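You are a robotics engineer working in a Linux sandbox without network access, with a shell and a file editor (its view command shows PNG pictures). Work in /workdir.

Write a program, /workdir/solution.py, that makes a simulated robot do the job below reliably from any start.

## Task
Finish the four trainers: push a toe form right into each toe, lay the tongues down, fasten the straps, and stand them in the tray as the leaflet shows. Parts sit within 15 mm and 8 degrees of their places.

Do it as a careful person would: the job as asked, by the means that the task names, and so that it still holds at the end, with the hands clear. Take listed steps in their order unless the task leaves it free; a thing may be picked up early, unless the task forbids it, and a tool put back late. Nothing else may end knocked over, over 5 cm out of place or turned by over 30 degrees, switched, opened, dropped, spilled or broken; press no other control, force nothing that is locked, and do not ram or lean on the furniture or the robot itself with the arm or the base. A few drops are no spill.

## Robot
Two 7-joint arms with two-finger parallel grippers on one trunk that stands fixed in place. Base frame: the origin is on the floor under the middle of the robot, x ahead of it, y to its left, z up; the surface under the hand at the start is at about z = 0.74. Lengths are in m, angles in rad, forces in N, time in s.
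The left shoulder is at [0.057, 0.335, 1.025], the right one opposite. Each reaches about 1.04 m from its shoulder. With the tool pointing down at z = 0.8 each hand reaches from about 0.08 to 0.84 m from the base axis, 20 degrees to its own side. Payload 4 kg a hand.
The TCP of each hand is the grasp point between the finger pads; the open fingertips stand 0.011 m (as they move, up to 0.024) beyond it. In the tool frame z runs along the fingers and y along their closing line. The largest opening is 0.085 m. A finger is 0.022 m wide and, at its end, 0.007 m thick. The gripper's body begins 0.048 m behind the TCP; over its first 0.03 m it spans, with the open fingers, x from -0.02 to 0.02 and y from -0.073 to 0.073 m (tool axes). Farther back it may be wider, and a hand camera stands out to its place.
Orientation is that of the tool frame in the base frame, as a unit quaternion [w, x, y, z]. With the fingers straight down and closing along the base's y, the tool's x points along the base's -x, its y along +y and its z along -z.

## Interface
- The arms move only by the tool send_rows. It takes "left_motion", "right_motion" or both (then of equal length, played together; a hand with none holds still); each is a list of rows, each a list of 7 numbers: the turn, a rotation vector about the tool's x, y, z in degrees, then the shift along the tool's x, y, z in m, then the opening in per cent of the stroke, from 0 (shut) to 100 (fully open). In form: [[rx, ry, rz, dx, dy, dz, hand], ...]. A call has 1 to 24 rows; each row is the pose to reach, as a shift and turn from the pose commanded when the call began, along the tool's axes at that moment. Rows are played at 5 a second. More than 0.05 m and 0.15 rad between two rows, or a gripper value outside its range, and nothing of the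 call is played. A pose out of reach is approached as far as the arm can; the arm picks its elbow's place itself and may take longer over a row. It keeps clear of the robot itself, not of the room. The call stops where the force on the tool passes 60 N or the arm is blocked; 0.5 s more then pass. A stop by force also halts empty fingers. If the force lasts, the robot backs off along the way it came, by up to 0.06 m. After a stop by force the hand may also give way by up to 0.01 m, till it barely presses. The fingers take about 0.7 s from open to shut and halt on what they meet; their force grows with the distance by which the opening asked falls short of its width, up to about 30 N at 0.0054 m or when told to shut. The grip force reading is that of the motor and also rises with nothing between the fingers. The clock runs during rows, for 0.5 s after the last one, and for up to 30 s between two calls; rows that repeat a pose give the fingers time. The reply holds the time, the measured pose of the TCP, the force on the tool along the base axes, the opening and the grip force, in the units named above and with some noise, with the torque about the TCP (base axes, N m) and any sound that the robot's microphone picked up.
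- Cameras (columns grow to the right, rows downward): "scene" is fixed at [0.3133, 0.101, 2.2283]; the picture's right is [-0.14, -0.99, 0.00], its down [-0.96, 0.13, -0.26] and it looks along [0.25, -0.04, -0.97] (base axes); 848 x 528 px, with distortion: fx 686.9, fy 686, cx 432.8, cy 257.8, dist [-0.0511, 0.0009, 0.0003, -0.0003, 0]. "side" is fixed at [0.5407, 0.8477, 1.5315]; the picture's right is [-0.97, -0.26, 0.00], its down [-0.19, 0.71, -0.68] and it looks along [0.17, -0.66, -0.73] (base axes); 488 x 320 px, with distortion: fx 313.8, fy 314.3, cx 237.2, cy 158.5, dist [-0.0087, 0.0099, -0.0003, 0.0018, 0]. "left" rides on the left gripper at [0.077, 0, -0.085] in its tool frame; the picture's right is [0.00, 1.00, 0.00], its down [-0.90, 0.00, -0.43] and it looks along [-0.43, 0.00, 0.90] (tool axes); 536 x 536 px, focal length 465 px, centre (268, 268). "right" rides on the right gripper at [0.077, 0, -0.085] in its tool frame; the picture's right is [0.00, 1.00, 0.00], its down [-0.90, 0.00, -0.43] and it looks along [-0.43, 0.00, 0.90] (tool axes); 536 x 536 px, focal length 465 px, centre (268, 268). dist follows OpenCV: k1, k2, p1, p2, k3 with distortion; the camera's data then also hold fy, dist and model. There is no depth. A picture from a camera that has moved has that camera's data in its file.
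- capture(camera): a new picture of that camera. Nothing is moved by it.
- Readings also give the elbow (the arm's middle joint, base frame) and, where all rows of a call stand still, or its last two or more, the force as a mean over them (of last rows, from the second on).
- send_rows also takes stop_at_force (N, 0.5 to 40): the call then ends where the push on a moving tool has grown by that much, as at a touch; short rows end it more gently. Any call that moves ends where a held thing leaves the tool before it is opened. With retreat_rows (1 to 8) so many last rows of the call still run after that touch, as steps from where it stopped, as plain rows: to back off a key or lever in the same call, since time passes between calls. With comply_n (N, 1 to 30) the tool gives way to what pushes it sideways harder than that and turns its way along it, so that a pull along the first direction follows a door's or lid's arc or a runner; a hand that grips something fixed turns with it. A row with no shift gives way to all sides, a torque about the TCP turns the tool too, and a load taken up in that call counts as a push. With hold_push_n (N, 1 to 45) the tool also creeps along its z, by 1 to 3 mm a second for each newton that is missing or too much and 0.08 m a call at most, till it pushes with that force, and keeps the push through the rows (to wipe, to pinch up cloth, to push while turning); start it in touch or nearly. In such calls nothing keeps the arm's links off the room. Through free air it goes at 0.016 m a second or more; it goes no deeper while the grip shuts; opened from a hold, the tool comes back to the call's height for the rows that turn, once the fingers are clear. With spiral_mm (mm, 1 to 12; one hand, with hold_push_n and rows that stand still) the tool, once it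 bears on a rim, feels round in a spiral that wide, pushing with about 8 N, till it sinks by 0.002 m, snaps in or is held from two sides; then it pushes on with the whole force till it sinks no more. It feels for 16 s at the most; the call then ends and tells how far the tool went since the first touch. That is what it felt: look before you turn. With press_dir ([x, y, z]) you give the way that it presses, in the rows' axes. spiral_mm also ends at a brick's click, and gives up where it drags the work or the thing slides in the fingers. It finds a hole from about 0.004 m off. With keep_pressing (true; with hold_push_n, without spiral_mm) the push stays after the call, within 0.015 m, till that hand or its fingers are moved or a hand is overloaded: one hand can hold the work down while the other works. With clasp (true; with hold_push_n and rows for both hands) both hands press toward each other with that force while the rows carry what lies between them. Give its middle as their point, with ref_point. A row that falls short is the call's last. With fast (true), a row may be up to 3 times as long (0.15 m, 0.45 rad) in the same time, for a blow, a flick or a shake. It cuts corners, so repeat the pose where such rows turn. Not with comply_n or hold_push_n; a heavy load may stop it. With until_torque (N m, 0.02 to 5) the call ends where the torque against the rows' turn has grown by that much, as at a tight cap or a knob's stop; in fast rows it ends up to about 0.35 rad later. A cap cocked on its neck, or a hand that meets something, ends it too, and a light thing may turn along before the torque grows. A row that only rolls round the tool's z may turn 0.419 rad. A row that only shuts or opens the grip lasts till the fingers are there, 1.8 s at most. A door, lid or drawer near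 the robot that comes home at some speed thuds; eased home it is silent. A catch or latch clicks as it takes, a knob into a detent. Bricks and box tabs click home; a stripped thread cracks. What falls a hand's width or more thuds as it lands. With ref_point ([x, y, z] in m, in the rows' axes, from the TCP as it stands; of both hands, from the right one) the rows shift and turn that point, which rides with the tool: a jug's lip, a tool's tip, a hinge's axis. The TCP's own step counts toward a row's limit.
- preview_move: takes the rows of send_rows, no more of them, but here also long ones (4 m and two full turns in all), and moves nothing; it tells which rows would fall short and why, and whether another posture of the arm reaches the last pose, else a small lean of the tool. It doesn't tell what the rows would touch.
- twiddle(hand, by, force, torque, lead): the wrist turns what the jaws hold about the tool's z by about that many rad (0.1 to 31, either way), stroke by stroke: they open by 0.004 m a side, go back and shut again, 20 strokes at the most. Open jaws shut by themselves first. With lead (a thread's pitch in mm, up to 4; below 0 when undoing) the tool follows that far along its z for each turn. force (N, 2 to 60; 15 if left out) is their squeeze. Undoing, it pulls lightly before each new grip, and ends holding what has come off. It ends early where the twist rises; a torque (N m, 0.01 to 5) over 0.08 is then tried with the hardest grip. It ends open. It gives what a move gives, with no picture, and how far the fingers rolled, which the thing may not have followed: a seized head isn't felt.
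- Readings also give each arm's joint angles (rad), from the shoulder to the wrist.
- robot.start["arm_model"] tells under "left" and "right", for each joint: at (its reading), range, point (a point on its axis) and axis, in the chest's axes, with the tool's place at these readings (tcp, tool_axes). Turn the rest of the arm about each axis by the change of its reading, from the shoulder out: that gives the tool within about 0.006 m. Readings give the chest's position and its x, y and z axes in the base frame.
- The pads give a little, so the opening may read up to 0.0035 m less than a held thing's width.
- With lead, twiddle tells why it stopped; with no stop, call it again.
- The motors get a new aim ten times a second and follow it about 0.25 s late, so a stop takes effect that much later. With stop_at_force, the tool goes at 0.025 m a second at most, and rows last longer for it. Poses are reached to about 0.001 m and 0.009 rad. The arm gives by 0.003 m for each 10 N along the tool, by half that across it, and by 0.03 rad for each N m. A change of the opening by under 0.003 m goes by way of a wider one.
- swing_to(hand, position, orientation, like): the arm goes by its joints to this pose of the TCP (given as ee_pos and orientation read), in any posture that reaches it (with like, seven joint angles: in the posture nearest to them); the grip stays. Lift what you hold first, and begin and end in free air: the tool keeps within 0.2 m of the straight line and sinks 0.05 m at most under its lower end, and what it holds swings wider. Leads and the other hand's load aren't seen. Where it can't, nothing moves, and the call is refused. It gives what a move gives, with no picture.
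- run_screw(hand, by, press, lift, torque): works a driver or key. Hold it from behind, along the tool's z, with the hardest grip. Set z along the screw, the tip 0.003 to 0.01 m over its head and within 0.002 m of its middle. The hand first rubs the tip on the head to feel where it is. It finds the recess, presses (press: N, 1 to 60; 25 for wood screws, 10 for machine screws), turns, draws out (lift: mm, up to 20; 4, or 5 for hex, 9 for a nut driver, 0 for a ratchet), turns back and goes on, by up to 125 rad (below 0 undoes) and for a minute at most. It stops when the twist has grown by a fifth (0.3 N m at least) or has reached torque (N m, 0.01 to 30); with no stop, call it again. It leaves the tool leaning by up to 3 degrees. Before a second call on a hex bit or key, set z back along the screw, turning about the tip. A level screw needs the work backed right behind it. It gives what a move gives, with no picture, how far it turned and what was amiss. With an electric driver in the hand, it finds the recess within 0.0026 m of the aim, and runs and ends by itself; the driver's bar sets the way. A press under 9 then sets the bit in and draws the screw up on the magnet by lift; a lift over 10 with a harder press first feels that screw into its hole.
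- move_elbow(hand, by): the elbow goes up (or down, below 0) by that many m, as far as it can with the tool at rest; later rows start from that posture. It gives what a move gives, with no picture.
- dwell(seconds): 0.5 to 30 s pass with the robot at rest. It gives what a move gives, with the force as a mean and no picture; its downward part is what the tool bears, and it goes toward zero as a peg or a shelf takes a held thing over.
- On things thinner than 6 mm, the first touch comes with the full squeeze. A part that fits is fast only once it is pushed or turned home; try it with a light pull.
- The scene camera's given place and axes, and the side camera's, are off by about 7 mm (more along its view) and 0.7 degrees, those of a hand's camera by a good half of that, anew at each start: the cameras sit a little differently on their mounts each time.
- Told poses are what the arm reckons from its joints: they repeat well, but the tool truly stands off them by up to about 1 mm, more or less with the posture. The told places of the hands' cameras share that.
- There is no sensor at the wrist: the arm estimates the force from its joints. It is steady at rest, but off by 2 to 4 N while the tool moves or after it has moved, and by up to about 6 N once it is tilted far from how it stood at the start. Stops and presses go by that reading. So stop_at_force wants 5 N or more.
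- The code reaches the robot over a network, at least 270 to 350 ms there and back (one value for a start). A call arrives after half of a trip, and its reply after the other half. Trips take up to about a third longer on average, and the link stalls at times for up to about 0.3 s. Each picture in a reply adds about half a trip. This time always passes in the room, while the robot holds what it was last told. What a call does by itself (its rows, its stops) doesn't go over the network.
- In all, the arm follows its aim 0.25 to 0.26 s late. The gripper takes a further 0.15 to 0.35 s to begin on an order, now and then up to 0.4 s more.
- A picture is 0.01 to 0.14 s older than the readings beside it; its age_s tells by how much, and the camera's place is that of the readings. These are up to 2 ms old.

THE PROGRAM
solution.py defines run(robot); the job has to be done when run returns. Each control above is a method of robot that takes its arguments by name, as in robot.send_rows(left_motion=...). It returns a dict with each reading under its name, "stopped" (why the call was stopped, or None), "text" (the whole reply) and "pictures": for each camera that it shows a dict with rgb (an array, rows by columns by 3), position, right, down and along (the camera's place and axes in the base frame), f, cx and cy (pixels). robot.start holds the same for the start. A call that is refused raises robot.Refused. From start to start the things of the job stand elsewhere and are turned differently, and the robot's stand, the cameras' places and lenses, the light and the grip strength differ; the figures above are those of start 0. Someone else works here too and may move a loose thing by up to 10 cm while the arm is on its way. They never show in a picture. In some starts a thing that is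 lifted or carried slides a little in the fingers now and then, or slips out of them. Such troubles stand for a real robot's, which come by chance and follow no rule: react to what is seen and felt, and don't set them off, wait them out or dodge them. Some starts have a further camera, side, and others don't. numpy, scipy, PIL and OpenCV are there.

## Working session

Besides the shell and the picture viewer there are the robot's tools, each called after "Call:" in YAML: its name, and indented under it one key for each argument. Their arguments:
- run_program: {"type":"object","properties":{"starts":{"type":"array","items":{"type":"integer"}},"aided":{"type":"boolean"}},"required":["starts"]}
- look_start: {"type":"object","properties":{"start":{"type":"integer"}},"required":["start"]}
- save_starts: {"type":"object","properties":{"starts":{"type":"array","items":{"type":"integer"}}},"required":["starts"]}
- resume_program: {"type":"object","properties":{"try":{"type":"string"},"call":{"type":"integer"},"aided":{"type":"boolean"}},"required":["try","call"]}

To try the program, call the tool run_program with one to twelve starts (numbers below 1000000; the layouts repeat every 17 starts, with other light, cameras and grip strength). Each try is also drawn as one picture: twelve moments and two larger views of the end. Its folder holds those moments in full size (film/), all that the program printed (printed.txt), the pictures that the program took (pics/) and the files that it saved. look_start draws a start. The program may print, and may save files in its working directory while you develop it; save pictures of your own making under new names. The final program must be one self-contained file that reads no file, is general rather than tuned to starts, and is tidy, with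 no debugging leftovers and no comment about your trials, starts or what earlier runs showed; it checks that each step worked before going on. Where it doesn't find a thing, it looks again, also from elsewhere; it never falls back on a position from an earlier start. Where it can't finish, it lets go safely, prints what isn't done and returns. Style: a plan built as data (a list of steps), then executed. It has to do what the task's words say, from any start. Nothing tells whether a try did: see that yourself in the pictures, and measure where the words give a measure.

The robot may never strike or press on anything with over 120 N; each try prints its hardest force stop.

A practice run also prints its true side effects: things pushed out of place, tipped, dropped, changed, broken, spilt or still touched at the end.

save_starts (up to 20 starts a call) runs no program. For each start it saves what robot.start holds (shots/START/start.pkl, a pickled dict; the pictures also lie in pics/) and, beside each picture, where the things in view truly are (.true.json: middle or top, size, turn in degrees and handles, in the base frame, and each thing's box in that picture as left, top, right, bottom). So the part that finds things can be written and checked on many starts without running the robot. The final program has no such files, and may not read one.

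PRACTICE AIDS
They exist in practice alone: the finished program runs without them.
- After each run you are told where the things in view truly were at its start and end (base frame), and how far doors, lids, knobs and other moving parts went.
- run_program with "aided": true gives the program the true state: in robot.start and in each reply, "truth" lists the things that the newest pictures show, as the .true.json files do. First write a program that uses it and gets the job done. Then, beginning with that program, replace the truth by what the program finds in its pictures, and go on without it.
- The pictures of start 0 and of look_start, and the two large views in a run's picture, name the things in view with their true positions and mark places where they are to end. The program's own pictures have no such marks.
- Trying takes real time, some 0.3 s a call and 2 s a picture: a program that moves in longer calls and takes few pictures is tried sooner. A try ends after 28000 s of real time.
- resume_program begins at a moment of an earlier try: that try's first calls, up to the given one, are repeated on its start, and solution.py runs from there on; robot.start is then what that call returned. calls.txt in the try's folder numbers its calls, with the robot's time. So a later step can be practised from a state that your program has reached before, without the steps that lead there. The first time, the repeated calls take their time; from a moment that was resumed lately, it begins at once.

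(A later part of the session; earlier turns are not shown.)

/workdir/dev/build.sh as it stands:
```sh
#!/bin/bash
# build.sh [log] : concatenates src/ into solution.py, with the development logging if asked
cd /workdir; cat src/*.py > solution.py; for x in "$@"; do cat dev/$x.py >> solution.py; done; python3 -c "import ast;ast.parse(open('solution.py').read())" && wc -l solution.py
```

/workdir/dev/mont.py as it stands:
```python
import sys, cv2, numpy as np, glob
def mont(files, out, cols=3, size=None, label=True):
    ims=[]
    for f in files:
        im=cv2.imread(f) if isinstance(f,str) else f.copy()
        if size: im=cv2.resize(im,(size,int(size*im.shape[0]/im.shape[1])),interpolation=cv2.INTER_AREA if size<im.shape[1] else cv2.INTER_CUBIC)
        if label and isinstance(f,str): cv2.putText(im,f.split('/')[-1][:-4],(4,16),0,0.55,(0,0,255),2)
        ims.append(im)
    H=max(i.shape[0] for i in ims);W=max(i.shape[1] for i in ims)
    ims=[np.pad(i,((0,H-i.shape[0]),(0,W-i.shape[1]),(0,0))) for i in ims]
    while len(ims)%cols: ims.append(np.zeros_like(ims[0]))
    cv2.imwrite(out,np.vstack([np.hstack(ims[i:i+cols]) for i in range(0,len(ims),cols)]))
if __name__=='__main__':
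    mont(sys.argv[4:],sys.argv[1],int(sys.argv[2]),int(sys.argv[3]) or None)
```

```bash
cd /workdir && cat src/6_motions.py src/7_bench.py
```

```text
# --------------------------------------------------------------------- families of motions

@dataclass
class Grip:
    cost: float
    tool: np.ndarray  # in the thing's frame
    opening: float
    width: float


def fingertips(place, rotation, gap=0.0):
    """The tool pose that has its fingertips at a place given in millimetres."""
    return pose(mm(*place) - finger_reach(gap) * rotation[:, 2], rotation)


def low_grip(cost, x, rotation, opening, width):
    """A grip across a form at x, with the lower fingertip just above what the form lies on."""
    tool = fingertips((x, 0, 0), rotation, width)
    lowest = min(carry(tool, corners(hand_boxes(gap)[0:1])[0] * (1, side, 1))[:, 2].min()
                 for gap in (opening, width) for side in (1, -1))
    return Grip(cost, shifted(tool, z=0.0025 - lowest), opening, width)


# Only a form that is held by its rear end, from behind, can be led under a shoe's vamp.
TAIL_GRIPS = [low_grip(cost, -39, aim(pitch=pitch), 0.064, 0.037)
              for cost, pitch in ((0, 45), (0.7, 39))]
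NOMINAL_HOLD = Form(inverse(TAIL_GRIPS[0].tool))
CARRY_GRIPS = [low_grip((roll / 11) ** 2 + (pitch / 45) ** 2 + abs(x + 8) / 30, x,
                        aim(0, pitch, roll, spin), width + 0.017, width)
               for x, width in ((-8, 0.056), (-24, 0.053), (10, 0.056))
               for pitch in range(-60, 61, 10) for spin in (0, 180)
               for roll in (0, 7, -7, 12, -12, 16, -16, 20, -20, 24, -24)]
SHOE_GRIPS = [Grip(((pitch - 5) / 20) ** 2, fingertips((-32, 0, 53), aim(0, pitch, 0, spin), 0.085),
                   0.085, 0.073)
              for pitch in range(-35, 36, 5) for spin in (0, 180)]
COLLAR_GRIPS = [Grip(2 + (pitch / 25) ** 2,
                     fingertips((-52, 25 * side, 64), aim(10 * side, pitch, 0, spin), 0.008),
                     0.028, 0.008)
                for side in (1, -1) for pitch in range(-30, 41, 10) for spin in (0, 180)]


def motion(cost, hand, legs, purpose=None):
    """A candidate motion; it costs more the farther the camera is turned round to the robot."""
    tool = legs[0].goals[-1]
    twist = wrapped(heading(tool) - hand.arm.bearing(tool[:3, 3]))
    return Motion(cost + (twist / 150) ** 2, hand, legs, purpose)


def over(hand, tool, height):
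    return hand.arm.drawn_in(shifted(tool, z=height))


def looks(hand, spot, height, table):
    """Camera poses that show a spot from that height over the table, steeply if possible."""
    for slant, yaw in itertools.product((8, 16, 24, 32, 40), (0, hand.arm.bearing(spot))):
        rotation = aim(yaw, 25.5 + slant)
        back = turn("z", yaw)[:, 0] * (TABLE_Z + height - spot[2]) * math.tan(math.radians(slant))
        x, y = spot[:2] - back[:2]
        if hand.load:
            y -= math.copysign(0.36 * (height - 0.05), y)
        camera = (x, np.clip(y, table.right + 0.1, table.left - 0.1), TABLE_Z + height)
        tool = pose(camera - rotation @ CAMERA_MOUNT[:3, 3], rotation)
        leg = Leg([tool], hand.gap if hand.load else FULL_GAP, load=hand.load)
        yield Motion(slant / 10 + abs(yaw) / 60, hand, [leg])


def label_looks(hand, tray, distance):
    spot = carry(tray.pose, (-TRAY_HALF[0], 0, 0.01))
    for slant, yaw in itertools.product((35, 28), (0, 20, -20, 35, -35)):
        rotation = aim(heading(tray.pose) + yaw, slant + 14)
        camera = spot - aim(heading(tray.pose) + yaw, slant)[:, 2] * (distance + 0.1)
        tool = pose(camera - rotation @ CAMERA_MOUNT[:3, 3], rotation)
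        yield Motion((35 - slant) / 10 + abs(yaw) / 40, hand, [Leg([tool], FULL_GAP)])


def picks(hand, form, grips):
    for grip in grips:
        tool = form.pose @ grip.tool
        if hand.arm.reaches(tool):
            load = replace(form, pose=inverse(grip.tool))
            yield motion(grip.cost, hand, [Leg([over(hand, tool, 0.05)], grip.opening, form),
                                           Leg([tool], grip.opening, form),
                                           Leg([over(hand, tool, 0.05)], grip.width),
                                           Leg([over(hand, tool, 0.08)], grip.width, load=load)],
                         grip)


def set_downs(hand, load, grip, spots):
    for cost, spot in spots:
        tool = spot @ inverse(load.pose)
        yield motion(cost, hand, [Leg([over(hand, tool, 0.035)], grip.width, load=load),
                                  Leg([tool], grip.width),
                                  Leg([tool, over(hand, tool, 0.05)], grip.width + 0.012)], spot)


def nudges(hand, form):
    """Pushes with shut fingers on a form's rim, each with the poses the form passes through."""
    rim = [(-57, 0, 0), (57, 0, 180)] + [(x, side * y, -side * 90) for side in (1, -1)
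                                         for x, y in ((-44, 21), (-20, 28), (0, 30), (36, 26))]
    bearing = hand.arm.bearing(form.pose[:3, 3])
    for (x, y, way), count in itertools.product(rim, (3, 5, 7, 9)):
        push = turn("z", way)[:, 0]
        swing = (x * push[1] - y * push[0]) / 40 ** 2
        advance = 10 / (1 + (40 * swing) ** 2)
        stride = level(*mm(*push[:2]) * advance, math.degrees(swing * advance))
        trail = list(itertools.accumulate([form.pose] + [stride] * count, np.matmul))
        for pitch, yaw in itertools.product((15, 25, 35, 45, 55), (0, 25, -25)):
            rotation = aim(bearing + yaw, pitch)
            height = 4 + 11 * math.sin(math.radians(pitch))

            def at(frame, standoff):
                along = np.abs(rotation.T @ frame[:3, :3] @ push) @ (11, 8, 0)
                tip = carry(frame, mm(x, y, height) - mm(*push) * (along + standoff))
                return fingertips(1000 * tip, rotation)

            begin, end = at(trail[0], 9), at(trail[-1], 8)
            yield motion(count / 10 + (pitch / 50) ** 2 + abs(yaw) / 80, hand,
                         [Leg([over(hand, begin, 0.05)], 0, form), Leg([begin], 0, form),
                          Leg([at(frame, 0) for frame in trail], 0),
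                          Leg([end, over(hand, end, 0.05)], 0)], trail)


def insertions(hand, shoe, load):
    """Lead a form nose first down into the opening and under the vamp, then let go of it."""
    def nose_at(x, z, dip):
        nose = pose(mm(x, 0, z), turn("y", dip))
        return shoe.pose @ nose @ pose(mm(-57.5, 0, 0)) @ inverse(load.pose)

    for cost, dip in ((0, 50), (1, 43)):
        down = [nose_at(-5, 95, dip), nose_at(-5, 60, dip), nose_at(8, 42, dip),
                nose_at(22, 28, dip - 5), nose_at(32, 27, 35)]
        away = down[-1] @ pose((0, 0, -0.05))
        yield motion(cost, hand, [Leg([nose_at(-12, 150, dip - 8), nose_at(-5, 110, dip)], 0.037,
                                      shoe, load),
                                  Leg(down, 0.037, shoe), Leg([away], 0.047, shoe)])


def strokes(hand, shoe, after, cost, lead, stroke, leave):
    """Shut fingers come in, work on a shoe and leave; points are (x, y, z, rotation)."""
    def leg(points, work):
        return Leg([shoe.pose @ fingertips(point[:3], point[3]) for point in points], 0, work)

    return motion(cost, hand, [leg(lead, shoe), leg(stroke, after), leg(leave, after)])


def form_pushes(hand, shoe):
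    for pitch in (0, 6, -6, 12):
        lean = aim(pitch=pitch)
        yield strokes(hand, shoe, shoe, abs(pitch) / 6, [(-76, 0, 120, lean)],
                      [(-76, 0, 52, lean), (-60, 0, 48, lean), (-14, 0, 48, lean)],
                      [(-30, 0, 52, lean), (-40, 0, 125, lean)])


def tongue_strokes(hand, shoe):
    for pitch, roll in itertools.product((10, 0, 20, 30), (0, 12, -12)):
        lean = aim(0, pitch, roll)
        path = [(62, 128), (35, 128), (15, 124), (0, 118), (-10, 112), (-14, 106), (-14, 100)]
        yield strokes(hand, shoe, replace(shoe, tongue_down=True),
                      abs(pitch - 10) / 10 + abs(roll) / 8, [(62, 0, 165, lean)],
                      [(x, 0, z, lean) for x, z in path], [(-8, 0, 150, lean)])


def strap_strokes(hand, shoe):
    for pitch, roll in itertools.product((5, -5, 15, 25), (0, 12, 24, 34, -12)):
        def at(y, z, share):
            return 5, shoe.side * y, z, aim(0, pitch, shoe.side * roll * share)

        outside = 100 - max(roll, 0) / 4
        path = [(outside, 157, 1), (75, 148, 0.8), (55, 135, 0.5), (40, 122, 0.2), (28, 112, 0),
                (20, 105, 0), (18, 100, 0), (18, 87, 0)]
        yield strokes(hand, shoe, replace(shoe, strapped=True),
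                      abs(pitch - 5) / 10 + abs(roll) / 20, [at(outside, 195, 1)],
                      [at(*point) for point in path], [at(18, 140, 0)])


def shoe_moves(hand, shoe, goal, grips, heights):
    """Grip a shoe, take it at one of the heights to a goal, turning either way, and let go."""
    shortest = wrapped(heading(goal) - heading(shoe.pose))
    swings = [shortest] + ([shortest - math.copysign(360, shortest)] if abs(shortest) > 100 else [])
    for grip, height, swing in itertools.product(grips, heights, swings):
        begin, end = shoe.pose @ grip.tool, goal @ grip.tool
        if not (hand.arm.reaches(begin) and hand.arm.reaches(end)):
            continue
        shares = np.linspace(0, 1, 2 + int(abs(swing) / 20))
        way = [hand.arm.drawn_in(level(*(shoe.pose + share * (goal - shoe.pose))[:2, 3],
                                       heading(shoe.pose) + share * swing, TABLE_Z + height)
                                 @ grip.tool) for share in shares]
        clear = min(height, 0.035)
        load = replace(shoe, pose=inverse(grip.tool))
        yield motion(grip.cost + 10 * height + abs(swing) / 360, hand,
                     [Leg([over(hand, begin, 0.06)], grip.opening, shoe),
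                      Leg([begin], grip.opening, shoe),
                      Leg([shifted(begin, z=clear), way[0]], grip.width),
                      Leg(way[1:], grip.width, load=load),
                      Leg([shifted(end, z=clear), end], grip.width),
                      Leg([end, over(hand, end, 0.06)], grip.opening, replace(shoe, pose=goal))],
                     (grip, goal))


# ------------------------------------------------------------------- what is on the table

# The leaflet's order of the bays, from the left as seen from the heel side.
BAY_ORDER = [("blue", -1), ("blue", 1), ("green", -1), ("green", 1)]
LEAST_LIKENESS = {Shoe: 0.62, Form: 0.70, Tray: 0.72}


class Bench:
    """Where the things are believed to be. Forms that are in a shoe or a hand are not listed."""

    def __init__(self):
        self.table = self.tray = self.leaflet = None
        self.shoes, self.forms = [], []
        self.missing = set()

    def things(self, *but):
        return [thing for thing in (*self.shoes, *self.forms, self.tray, self.leaflet)
                if thing and thing not in but]

    def planner(self, *but):
        return Planner(self.table, self.things(*but))

    def loose(self, *but):
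        return [thing for thing in (*self.shoes, *self.forms)
                if thing not in but and thing not in self.missing]

    def discover(self, pictures):
        """Add what these pictures show and is not known yet. True once everything is found."""
        self.table = find_table(pictures)
        for picture in pictures:
            known = {(shoe.colour, shoe.side) for shoe in self.shoes}
            for shoe in find_shoes(picture, [Shoe(None, *kind) for kind in BAY_ORDER], self.shoes):
                if (shoe.colour, shoe.side) not in known:
                    known.add((shoe.colour, shoe.side))
                    self.shoes.append(shoe)
        self.tray = self.tray or find_tray(pictures, self.shoes)
        for picture in pictures:
            self.forms += [form for form in find_forms(picture, self.tray, self.loose())
                           if self.table.bears(form.pose[None, :2, 3])]
        if self.tray:
            self.leaflet = find_leaflet(pictures, self.table, self.things(self.leaflet))
        return len(self.shoes) == len(BAY_ORDER) <= len(self.forms) and bool(self.tray)

    def track(self, picture, held):
        """Bring the things that a picture shows up to date, and return them."""
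        seen = []
        for thing in (*self.loose(), self.tray):
            mask = picture.besides(self.loose(thing) + held)
            if picture.in_view(thing, picture.free if thing is self.tray else mask) < 0.6:
                continue
            fitted = fit(thing, [(picture, mask)], 0.032 if thing is self.tray else 0.004)[1]
            if likeness(fitted, picture, mask) > LEAST_LIKENESS[type(thing)]:
                thing.pose = fitted.pose
                self.missing.discard(thing)
                seen.append(thing)
            else:
                self.missing.add(thing)
        return seen + self.rediscover(picture, held)

    def rediscover(self, picture, held):
        seen = []
        for thing in [thing for thing in self.things() if thing in self.missing]:
            others = self.loose() + held
            if isinstance(thing, Shoe):
                found = find_shoes(picture, [thing], others)
            elif isinstance(thing, Form):
                found = find_forms(picture, self.tray, others)
            else:
                found = list(filter(None, [find_tray([picture], others)]))
                found += [Tray(tray.pose @ level(0, 0, 180)) for tray in found]
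            if found:
                thing.pose = min(found, key=lambda new: np.dot(apart(new.pose, thing.pose),
                                                               (1, 0.001))).pose
                self.missing.discard(thing)
                seen.append(thing)
        return seen
```

```bash
cd /workdir && cat src/8_worker.py src/9_plan.py dev/log.py
```

```text
# ---------------------------------------------------------------------------------- the work

class Worker:
    def __init__(self, robot):
        self.hands = [Hand(robot, side) for side in HANDS]
        self.bench = Bench()
        self.bench.table = Table(0.0, *(hand.arm.shoulder[1] * 1.4 for hand in self.hands[::-1]))

    # Getting about

    def rise(self, hand):
        goal = self.bench.planner().raised(hand, hand.asked_pose, Leg([], hand.gap, load=hand.load))
        rise = goal[2, 3] - hand.pose[2, 3]
        if rise > 0.01:
            hand.must_move([over(hand, hand.asked_pose, rise), goal], 0.02)

    def travel(self, hand, goal, posture):
        planner = self.bench.planner()
        self.rise(hand)
        if planner.swing_is_clear(hand, posture) and hand.swing(goal, posture):
            return
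        resting = planner.posture_for(hand, hand.rest, [])[1]
        if not (planner.swing_is_clear(hand, resting) and hand.swing(hand.rest, resting)):
            hand.must_move([pose(hand.rest[:3, 3], hand.asked_pose[:3, :3])])
            hand.swing(hand.rest, resting)
        if not (planner.swing_is_clear(hand, posture) and hand.swing(goal, posture)):
            hand.must_move([goal])

    def retire(self, hand):
        if math.dist(hand.pose[:3, 3], hand.rest[:3, 3]) > 0.02:
            self.travel(hand, hand.rest, self.bench.planner().posture_for(hand, hand.rest, [])[1])

    def begin(self, chosen, what):
        """Take the hand to the start of a motion, with the other hand out of its way."""
        if not chosen:
            raise Setback(f"found no way to {what}")
        for other in self.hands:
            if other is not chosen.hand:
                self.retire(other)
        if not chosen.hand.load:
            self.rise(chosen.hand)
            chosen.hand.set_gap(chosen.legs[0].gap)
        self.travel(chosen.hand, chosen.entry, chosen.posture)
        return chosen.hand, [leg.goals for leg in chosen.legs]

    def best(self, family, thing, *details, hands=None):
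        return self.bench.planner(thing).best(
            option for hand in hands or self.hands for option in family(hand, thing, *details))

    # Looking

    def face(self, spot, height, hands=None):
        holding = [hand for hand in self.hands if hand.load]
        options = [replace(option, cost=option.cost + 2 * abs(spot[1] - hand.pose[1, 3]))
                   for hand in hands or holding or self.hands
                   for option in looks(hand, np.asarray(spot), height, self.bench.table)]
        return self.begin(self.bench.planner().best(options), "look there")[0]

    def survey_spots(self, thorough):
        for hand in self.hands:
            y = hand.arm.shoulder[1]
            spots = [(0.76, 0.1), (0.78, y + 0.1), (0.72, y)]
            if thorough:
                spots = [(0.95, y - 0.1), (0.95, y + 0.25), (0.65, y + 0.3), (0.62, y - 0.1)]
            yield from ((hand, (*spot, TABLE_Z)) for spot in spots)

    def survey(self):
        """Calibrate the hand cameras and find the table and everything on it."""
        shots = []
        for thorough in (False, True):
            shots += [(hand, self.face(spot, 0.55, [hand]).capture())
                      for hand, spot in self.survey_spots(thorough)]
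            for hand in self.hands:
                hand.mount = calibrate_mount([shot for by, shot in shots if by is hand])
            if self.bench.discover([Picture(shot, by.mount, FULL_GAP) for by, shot in shots]):
                break
        if not self.bench.tray:
            raise Setback("the tray was not found")
        self.read_label()

    def read_label(self):
        """Turn the tray's frame round if the wall that faces the robot bears no label."""
        tray = self.bench.tray
        for distance in (0.30, 0.25, 0.35):
            hand = self.begin(self.bench.planner().best(
                option for hand in self.hands for option in label_looks(hand, tray, distance)),
                "read the tray's label")[0]
            contrast = label_contrast(hand.picture(), tray)
            if contrast and not 1.12 < contrast < 1.35:
                break
        if not contrast:
            raise Setback("the tray's wall could not be seen")
        if contrast < 1.22:
            tray.pose = tray.pose @ level(0, 0, 180)

    def show(self, spot, height):
        hand = self.face(spot, height)
        picture = hand.picture()
        return picture, self.bench.track(picture, hand.held())

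    def search(self, thing):
        """Look for a thing round where it was, then over the whole table."""
        spots = [spot for thorough in (False, True) for _, spot in self.survey_spots(thorough)]
        spots.sort(key=lambda spot: math.dist(spot, thing.pose[:3, 3]))
        return any(thing in self.show(spot, 0.52)[1] for spot in [thing.pose[:3, 3], *spots])

    def look_at(self, thing):
        """A picture from right over a thing, with the thing's pose brought up to date."""
        for _ in range(3):
            if thing in self.bench.missing and not self.search(thing):
                break
            before = thing.pose
            height = {Form: 0.34, Shoe: 0.39, Tray: 0.55}[type(thing)]
            picture, seen = self.show(thing.cloud().mean(0), height)
            if thing not in seen:
                self.bench.missing.add(thing)
            elif apart(before, thing.pose)[0] < 0.03:
                return picture
        raise Setback(f"lost sight of the {thing}")

    def glance(self, hand, thing):
        """Make sure from close by that a thing is still where the hand is heading for it."""
        picture = hand.picture()
        mask = picture.besides(self.bench.loose(thing) + hand.held())
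        if picture.in_view(thing, mask) > 0.2 and likeness(thing, picture, mask) < 0.0:
            raise Setback(f"the {thing} has moved")

    # Toe forms

    def feel_hold(self, hand, width):
        """Make sure that the fingers still have their load; else it is somewhere below."""
        if abs(hand.gap - width) > 0.6 * width:
            self.let_go(hand, lost=True)
            raise Setback(f"the {hand.side} hand holds nothing")

    def let_go(self, hand, lost=False):
        for thing in hand.held():
            floor = TRAY_FLOOR if self.bench.tray.holds(thing.pose[:3, 3]) else 0
            resting = level(*thing.pose[:2, 3], heading(thing.pose), TABLE_Z + floor)
            if isinstance(thing, Form):
                self.bench.forms.append(thing)
            else:
                thing = next(shoe for shoe in self.bench.shoes if str(shoe) == str(thing))
            thing.pose = resting
            if lost:
                self.bench.missing.add(thing)
        hand.load = None

    def pick_form(self, form, chosen):
        hand, (hover, down, lift, clear, leave) = self.begin(chosen, "pick up a toe form")
        hand.must_move(hover)
        self.glance(hand, form)
        if not hand.move(down, 0.005, touch=8) and hand.pose[2, 3] > down[-1][2, 3] + 0.004:
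            raise Setback("the fingers came down on something")
        hand.set_gap(0)
        hand.load = Form(inverse(chosen.purpose.tool))
        self.bench.forms.remove(form)
        hand.must_move(lift, 0.012)
        self.feel_hold(hand, chosen.purpose.width)
        hand.must_move(clear + leave)

    def set_form_down(self, chosen):
        hand, (hover, down, away, leave) = self.begin(chosen, "set the toe form down")
        hand.must_move(hover)
        self.feel_hold(hand, chosen.legs[0].gap)
        hand.move(down, 0.005, touch=6)
        hand.set_gap(max(hand.gap + 0.01, chosen.legs[2].gap))
        self.let_go(hand)
        hand.must_move(away[1:], 0.012)
        hand.must_move(leave)

    def tray_spots(self, planner, user):
        """Free places in the tray for a form; cheap where the user can take it by its tail."""
        spots = []
        for bay, x, yaw in itertools.product(range(4), (-0.05, 0, 0.05), (0, 18, -18, 180, 162, 198)):
            form = Form(self.bench.tray.bay(bay) @ level(x, 0, yaw))
            if planner.room_for(form.cloud()) > 0.006:
                pick = planner.best(picks(user, form, TAIL_GRIPS))
                spots.append((pick.cost if pick else 7 + 10 * (form.pose[0, 3] - 0.6), form.pose))
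        return spots

    def stage_form(self, form, user):
        """Move a form into the tray, turned for a better grip. False if it cannot be gripped."""
        planner = self.bench.planner(form)
        spots = self.tray_spots(planner, user)
        options = (option for hand in self.hands for option in picks(hand, form, CARRY_GRIPS))
        pairs = [(pick, planner.best(set_downs(pick.hand, pick.legs[-1].load, pick.purpose, spots)))
                 for pick in itertools.islice(planner.ranked(options), 12)]
        pairs = [(pick, down) for pick, down in pairs if down]
        if not pairs:
            return False
        pick, down = min(pairs, key=lambda pair: 2 * pair[0].cost + pair[1].cost)
        self.pick_form(form, pick)
        self.set_form_down(down)
        return True

    def grip_cost(self, planner, form, hands):
        pick = planner.best(option for hand in hands for option in picks(hand, form, CARRY_GRIPS))
        return pick.cost if pick else 10 + 5 * min(
            math.dist(hand.arm.shoulder, form.pose[:3, 3])
            + abs(math.sin(math.radians(heading(form.pose) - hand.arm.bearing(form.pose[:3, 3]))))
            for hand in hands)

    def plan_nudge(self, form):
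        """The push after which a form is easiest to grip, with the cost of both together."""
        planner = self.bench.planner(form)
        hand = min(self.hands, key=lambda hand: math.dist(hand.arm.shoulder, form.pose[:3, 3]))
        room = min(planner.room_for(form.cloud()), 0.004)
        pushes = []
        for _, options in itertools.groupby(nudges(hand, form), lambda option: id(option.purpose)):
            options = list(options)
            trail = [Form(frame) for frame in options[0].purpose]
            if all(planner.room_for(at.cloud()) >= room and self.bench.table.bears(at.cloud())
                   for at in trail[1:]) and (push := planner.best(options)):
                pushes.append(replace(push, cost=0.5 * push.cost
                                      + self.grip_cost(planner, trail[-1], [hand])))
        return min(pushes, key=lambda push: push.cost, default=None)

    def nudge_form(self, form, chosen):
        hand, (hover, down, push, away, leave) = self.begin(chosen, "get at a toe form")
        hand.must_move(hover)
        self.glance(hand, form)
        hand.must_move(down, 0.005, touch=8)
        if hand.move(push, 0.005, touch=8):
            hand.must_move(away, 0.012)
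            hand.must_move(leave)

    def fetch_form(self, hand):
        """Get a form into the hand by its tail, turning or moving it first where need be."""
        def effort(form):
            planner = self.bench.planner(form)
            if form in self.bench.missing:
                return 30
            if planner.best(picks(hand, form, TAIL_GRIPS)):
                return -2
            return -1 if self.bench.tray.holds(form.pose[:3, 3]) else self.grip_cost(planner, form, [hand])

        for _ in range(8):
            if not self.bench.forms:
                break
            form = min(self.bench.forms, key=effort)
            self.look_at(form)
            pick = self.best(picks, form, TAIL_GRIPS, hands=[hand])
            if pick:
                return self.pick_form(form, pick)
            if not self.stage_form(form, hand):
                self.nudge_form(form, self.plan_nudge(form))
        raise Setback("got no toe form into the hand")

    def put_form_in(self, shoe):
        hand = self.best(insertions, shoe, NOMINAL_HOLD).hand
        self.fetch_form(hand)
        self.look_at(shoe)
        self.feel_hold(hand, 0.037)
        hand, (hover, down, away, leave) = self.begin(
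            self.best(insertions, shoe, hand.load, hands=[hand]), f"reach into the {shoe}")
        hand.must_move(hover[:1])
        self.glance(hand, shoe)
        hand.must_move(hover[1:], 0.012)
        hand.move(down, 0.005, touch=20)
        self.feel_hold(hand, 0.037)
        hand.set_gap(hand.gap + 0.0085)
        hand.load = None
        hand.must_move(away, 0.01)
        hand.must_move(leave)

    # Work on a shoe

    def stroke(self, shoe, family, force):
        hand, (lead, stroke, away, leave) = self.begin(self.best(family, shoe), f"work on the {shoe}")
        hand.must_move(lead)
        self.glance(hand, shoe)
        hand.move(stroke, 0.005, touch=force)
        hand.must_move(away, 0.012)
        hand.must_move(leave)

    def fill(self, shoe):
        self.make_room(shoe)
        self.put_form_in(shoe)
        self.look_at(shoe)
        self.stroke(shoe, form_pushes, 15)
        shoe.filled = True

    def lay_tongue(self, shoe):
        self.make_room(shoe)
        self.stroke(shoe, tongue_strokes, 7)
        shoe.tongue_down = True

    def fasten_strap(self, shoe):
        self.make_room(shoe)
        self.stroke(shoe, strap_strokes, 9)
        shoe.strapped = True

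    # Moving shoes

    def move_shoe(self, shoe, chosen):
        hand, (hover, down, lift, way, lower, away, leave) = self.begin(chosen, f"move the {shoe}")
        grip = chosen.purpose[0]
        hand.must_move(hover)
        self.glance(hand, shoe)
        hand.must_move(down, 0.005, touch=12)
        hand.set_gap(0)
        hand.load = replace(shoe, pose=inverse(grip.tool))
        for goals, step in ((lift, 0.012), (way + lower[:1], 0.015)):
            self.feel_hold(hand, grip.width)
            hand.must_move(goals, step)
        self.feel_hold(hand, grip.width)
        hand.move([shifted(lower[-1], z=-0.002)], 0.005, touch=7)
        hand.set_gap(grip.opening)
        self.let_go(hand)
        hand.must_move(away[1:], 0.012)
        hand.must_move(leave)

    def work_cost(self, planner, shoe):
        """The cost of the work that is left to do on a shoe where it stands."""
        families = [] if shoe.filled else [partial(insertions, load=NOMINAL_HOLD), form_pushes]
        families += [] if shoe.tongue_down else [tongue_strokes]
        families += [] if shoe.strapped else [
            lambda hand, at: strap_strokes(hand, replace(at, tongue_down=True))]
        families += [lambda hand, at: shoe_moves(hand, replace(at, tongue_down=True, strapped=True),
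                                                 at.pose, SHOE_GRIPS, [0.04])]
        worst = 0
        for family in families:
            chosen = planner.best(option for hand in self.hands for option in family(hand, shoe))
            if not chosen:
                return math.inf
            worst = max(worst, chosen.cost)
        return worst

    def make_room(self, shoe):
        """Slide a shoe to a place nearby if the work cannot be done where it stands."""
        planner = self.bench.planner(shoe)
        if math.isfinite(self.work_cost(planner, shoe)):
            return
        yaw = heading(shoe.pose)
        changes = sorted((math.hypot(x, y, straighten * yaw) / 40, x, y, straighten)
                         for x in range(-120, 61, 20) for y in range(-90, 91, 15)
                         for straighten in (0, 0.5, 1))
        moves = []
        for cost, x, y, straighten in changes:
            there = replace(shoe, pose=level(*(shoe.pose[:2, 3] + mm(x, y)), yaw * (1 - straighten),
                                             TABLE_Z))
            if planner.room_for(there.cloud()) < 0.006 or not self.bench.table.bears(there.cloud()):
                continue
            cost += self.work_cost(planner, there)
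            if math.isfinite(cost):
                move = (self.best(shoe_moves, shoe, there.pose, SHOE_GRIPS, (0.008, 0.04))
                        or self.best(shoe_moves, shoe, there.pose, COLLAR_GRIPS, (0,)))
                moves += [(cost + move.cost, move)] if move else []
            if len(moves) == 15:
                break
        self.move_shoe(shoe, min(moves, key=lambda entry: entry[0], default=(0, None))[1])
        self.look_at(shoe)

    def bay_of(self, shoe):
        return self.bench.tray.bay(BAY_ORDER.index((shoe.colour, shoe.side)))

    def stands_in_bay(self, shoe):
        distance, angle = apart(shoe.pose, self.bay_of(shoe))
        return distance < 0.008 and angle < 4

    def plan_carry(self, shoe):
        """The move into the shoe's bay, or into another bay from which that one can be reached."""
        planner, goal = self.bench.planner(shoe), self.bay_of(shoe)

        def move(start, end):
            return planner.best(option for hand in self.hands for option in shoe_moves(
                hand, replace(shoe, pose=start), end, SHOE_GRIPS, (0.04, 0.125)))

        direct = move(shoe.pose, goal)
        if direct:
            return direct
        stops = [self.bench.tray.bay(bay) @ level(0, 0, yaw) for bay in range(4) for yaw in (0, 180)]
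        relays = [(first.cost + second.cost, first) for stop in stops
                  if planner.room_for(replace(shoe, pose=shifted(stop, z=0.03)).cloud()) > 0
                  and (first := move(shoe.pose, stop)) and (second := move(stop, goal))]
        return min(relays, key=lambda entry: entry[0], default=(0, None))[1]

    def put_in_tray(self, shoe):
        self.look_at(self.bench.tray)
        self.move_shoe(shoe, self.plan_carry(shoe))

    def recover(self):
        """After a setback: put down what the hands hold and bring them up."""
        for hand in self.hands:
            if hand.load:
                hand.set_gap(hand.gap + 0.012)
                self.let_go(hand, lost=True)
            self.rise(hand)


# ---------------------------------------------------------------------------------- the plan

@dataclass
class Step:
    words: str
    shoe: Shoe
    act: object
    is_done: object


def make_plan(worker):
    """The task's steps in its order, each for all the shoes."""
    shoes = sorted(worker.bench.shoes, key=lambda shoe: -shoe.pose[1, 3])

    def stretch(shoe):
        hand = min(worker.hands, key=lambda hand: math.dist(hand.arm.shoulder, shoe.pose[:3, 3]))
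        return math.dist(hand.arm.shoulder, worker.bay_of(shoe)[:3, 3])

    stages = [("toe form in the {}", shoes, worker.fill, lambda shoe: shoe.filled),
              ("tongue of the {} down", shoes, worker.lay_tongue, lambda shoe: shoe.tongue_down),
              ("strap of the {} fastened", shoes, worker.fasten_strap, lambda shoe: shoe.strapped),
              ("{} in its bay", sorted(shoes, key=stretch, reverse=True), worker.put_in_tray,
               worker.stands_in_bay)]
    return [Step(words.format(shoe), shoe, act, is_done)
            for words, order, act, is_done in stages for shoe in order]


def carry_out(worker, step, tries=4):
    for attempt in range(tries + 1):
        try:
            worker.look_at(step.shoe)
            if step.is_done(step.shoe):
                return True
            if attempt < tries:
                step.act(step.shoe)
        except Setback as setback:
            print(f"{step.words}: {setback}")
            worker.recover()
    return False


def run(robot):
    worker = Worker(robot)
    worker.survey()
    for step in make_plan(worker):
        if not carry_out(worker, step):
            print(f"not done: {step.words}")
    for hand in worker.hands:
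        worker.retire(hand)


# ======================= development logging (not part of the solution) =======================
import pickle as _pk, copy as _cp, time as _tm, traceback as _tb, sys as _sys
class _Spy:
    def __init__(s, r): s.r = r; s.start = r.start; s.Refused = r.Refused; s.n = 0; s.t = 0; s.truth = []; s.prev = {}; s.worker = None
    def __getattr__(s, name):
        f = getattr(s.r, name)
        def call(**kw):
            s.n += 1
            try: rep = f(**kw)
            except s.r.Refused as e:
                print(f'   #{s.n} REFUSED {name} {e}'); raise
            s.t = rep.get('t', s.t)
            if rep.get('truth'): s.truth = rep['truth']; s.watch()
            odd = [l for l in rep['text'].split('\n') if l and not l.startswith(('left_', 'right_', 'chest', 't:', 'stops so')) and 'joints allow' not in l]
            if name != 'capture' and (odd or rep['stopped']):
                h = kw.get('hand') or ('left' if 'left_motion' in kw else 'right')
                print(f'   #{s.n} {name}', ' | '.join(odd)[:260], rep[h + '_contact_force'])
            if name == 'capture':
                w = s.worker; h = [h for h in w.hands if h.side == kw['camera']][0]
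                stack = [f.name for f in _tb.extract_stack()][::-1]
                tag = '<'.join(n for n in stack[1:stack.index('run')] if n not in ('capture', 'picture', 'call', 'show', 'wrapper', '<listcomp>', '<genexpr>'))
                dump = lambda t: (type(t).__name__, dict(vars(t)))
                _pk.dump(dict(tag=tag, t=s.t, shot={k: v for k, v in rep['pictures'][h.side].items() if k != 'rgb'}, side=h.side, mount=h.mount, gap=h.gap, load=dump(h.load) if h.load else None, things=[dump(t) for t in w.bench.things()], truth=s.truth), open(f'cap_{s.n:03d}.pkl', 'wb'))
            return rep
        return call
    def watch(s):
        k = 0
        for t in s.truth:
            if 'yaw' not in t: continue
            key = t['name']
            if key == 'toe form':
                key += str(k); k += 1
                if sum(u['name'] == 'toe form' for u in s.truth) < 4: continue
            p = np.array(t['centre']); q = s.prev.get(key); s.prev[key] = p
            if q is not None and np.linalg.norm(p - q) > 0.006 and q[2] < 0.80 and p[2] < 0.80:
                print(f'      #{s.n} TRUE MOVE {key} {q} -> {p} yaw {t["yaw"]} tilt {t["tilt"]}')
    def about(s, thing):
        name = {'form': 'toe form', 'tray': 'pair tray'}.get(str(thing), str(thing))
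        out = f'{thing} ({thing.pose[0,3]:.3f},{thing.pose[1,3]:.3f},{heading(thing.pose):.0f})'
        ts = [t for t in s.truth if t['name'] == name]
        if not ts: return out
        t = min(ts, key=lambda t: math.dist(t['centre'][:2], thing.pose[:2, 3])); T = level(*t['centre'][:2], t['yaw'] + 90, 0.74)
        out += ' err(%.1f,%.1f,%.1f) z%.3f tilt%s' % (*(thing.pose[:2, 3] - T[:2, 3]) * 1000, wrapped(heading(thing.pose) - heading(T)), t['foot_top_z'][0], t['tilt'])
        if isinstance(thing, Shoe):
            out += ' T/S ' + str([k['now'] for part in ('tongue', 'strap') for k in s.truth if k['name'] == name[:-7] + part])
            for f in s.truth:
                if f['name'] == 'toe form' and math.dist(f['centre'], t['centre']) < 0.075:
                    out += f" form {np.round(carry(inverse(T), f['centre']) * 1000)} tilt {f['tilt']}"
        return out
def _wrap(name, spy):
    f = getattr(Worker, name)
    def show(a):
        if isinstance(a, Motion):
            R = a.legs[0].goals[-1]; g = a.purpose[0] if isinstance(a.purpose, tuple) else a.purpose
            return f'[{a.hand.side} cost {a.cost:.1f} at {np.round(R[:3,3],3)} yaw {heading(R):.0f} tilt {math.degrees(math.acos(-R[2,2])):.0f} roll {math.degrees(math.asin(R[2,1])):.0f}]'
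        return getattr(a, 'side', None) if isinstance(a, Hand) else getattr(a, '__name__', str(a))
    def wrapper(self, *a, **k):
        if name not in ('look_at', 'inspect'): print(f'#{spy.n} t{spy.t:.0f} {name}', *[show(x) for x in a if not isinstance(x, np.ndarray)])
        r = f(self, *a, **k)
        if name == 'look_at': print(f'  #{spy.n} saw', spy.about(a[0]))
        if name == 'pick_form': print('     gap', a[1].hand.gap)
        return r
    setattr(Worker, name, wrapper)
_run = run
def run(robot):
    spy = _Spy(robot); init = Worker.__init__
    def spied(self, r): spy.worker = self; init(self, r)
    Worker.__init__ = spied
    for n in ('look_at', 'pick_form', 'set_form_down', 'nudge_form', 'put_form_in', 'stroke', 'move_shoe', 'search', 'recover', 'read_label', 'right_shoe', 'right_form'):
        if hasattr(Worker, n): _wrap(n, spy)
    try: _run(spy)
    except Exception: print(_tb.format_exc())
    print('END', spy.n, 'calls', spy.t, 's; cpu', round(_tm.process_time()))
    print(' ' * 1400 + '.')
```

```bash
cd /workdir && dev/build.sh log && cat dev/env.py && cat dev/plantest.py && ls runs
```

```text
1771 solution.py
"""loads the parts in src/ as one module namespace, for offline tests"""
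import glob,sys,pickle,json,time
sys.path.insert(0,'/workdir/dev')
exec(compile(''.join(open(f).read() for f in sorted(glob.glob('/workdir/src/*.py'))),'solution','exec'))
from mont import mont
np.set_printoptions(precision=3,suppress=True,linewidth=220)
def true_pose(t): return level(t['centre'][0],t['centre'][1],t['yaw']+90,t['foot_top_z'][0])
def overlay(P,rgb,things):
    im=rgb[:,:,::-1].copy()
    for t in things:
        if t is None: continue
        c=P.draw(t); c[c==1]=0
        e=(c!=np.roll(c,1,0))|(c!=np.roll(c,1,1)); im[e]=(0,0,255)
    return im
class FakeRobot:
    class Refused(Exception): pass
    def __init__(s,start): s.start=start
def layout(s):
    T={}
    for f in sorted(glob.glob(f'/workdir/shots/{s}/pics/*.true.json')):
        j=json.load(open(f)); j=j['things'] if isinstance(j,dict) and 'things' in j else j
        for t in j:
            if 'yaw' in t: T[(t['name'],round(t['centre'][0],2),round(t['centre'][1],2))]=t
    T=list(T.values())
    shoes=[Shoe(true_pose(t),t['name'].split()[0],1 if 'right' in t['name'] else -1) for t in T if t['name'].endswith('trainer')]
    forms=[Form(true_pose(t)) for t in T if t['name']=='toe form']
    tray=[Tray(true_pose(t)) for t in T if 'tray' in t['name']][0]
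    R=FakeRobot(pickle.load(open(f'/workdir/shots/{s}/start.pkl','rb')))
    return R,shoes,forms,tray,Table(0.486 if tray.pose[0,3]<0.675 else 0.536,-0.482,0.782)
import sys; sys.path.insert(0,'/workdir/dev')
from env import *
c=lambda m: ' - ' if m is None else f'{m.hand.side[0]}{m.cost:.1f}'
for s in map(int,sys.argv[1:]):
    R,shoes,forms,tray,table=layout(s); W=Worker(R); B=W.bench; B.table,B.shoes,B.forms,B.tray=table,shoes,forms,tray
    o=[]; t0=time.time()
    W.look_at=lambda t:None
    def pick(f,m): o.append('P'+c(m)); B.forms.remove(f)
    def down(m): o.append('D'+c(m)); B.forms.append(Form(m.purpose))
    def nudge(f,m): o.append('N'+c(m)); f.pose=m.purpose[-1]
    def mv(sh,m): o.append('M'+c(m)+f'[{m.purpose[0].width*1000:.0f},{apart(sh.pose,m.purpose[1])[0]*1000:.0f},h{(m.legs[3].goals[0][2,3]-m.legs[1].goals[0][2,3])*1000:.0f}]'); sh.pose=m.purpose[1]
    W.pick_form,W.set_form_down,W.nudge_form,W.move_shoe=pick,down,nudge,mv
    plan=make_plan(W)
    for st in plan[:4]:
        W.make_room(st.shoe); W.fetch_form(W.best(insertions,st.shoe,NOMINAL_HOLD).hand); o.append('|')
    t1=time.time()
    for sh in shoes: sh.filled=sh.tongue_down=sh.strapped=True
    for st in plan[-4:]:
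        while not W.stands_in_bay(st.shoe): W.put_in_tray(st.shoe)
    print(s,' '.join(o),f'{t1-t0:.0f}s {time.time()-t1:.0f}s',flush=True)
002_start0
003_start0
004_start9
005_start5
006_start5
007_start5
008_start10
008_start12
008_start21
008_start24
008_start32
008_start40
```

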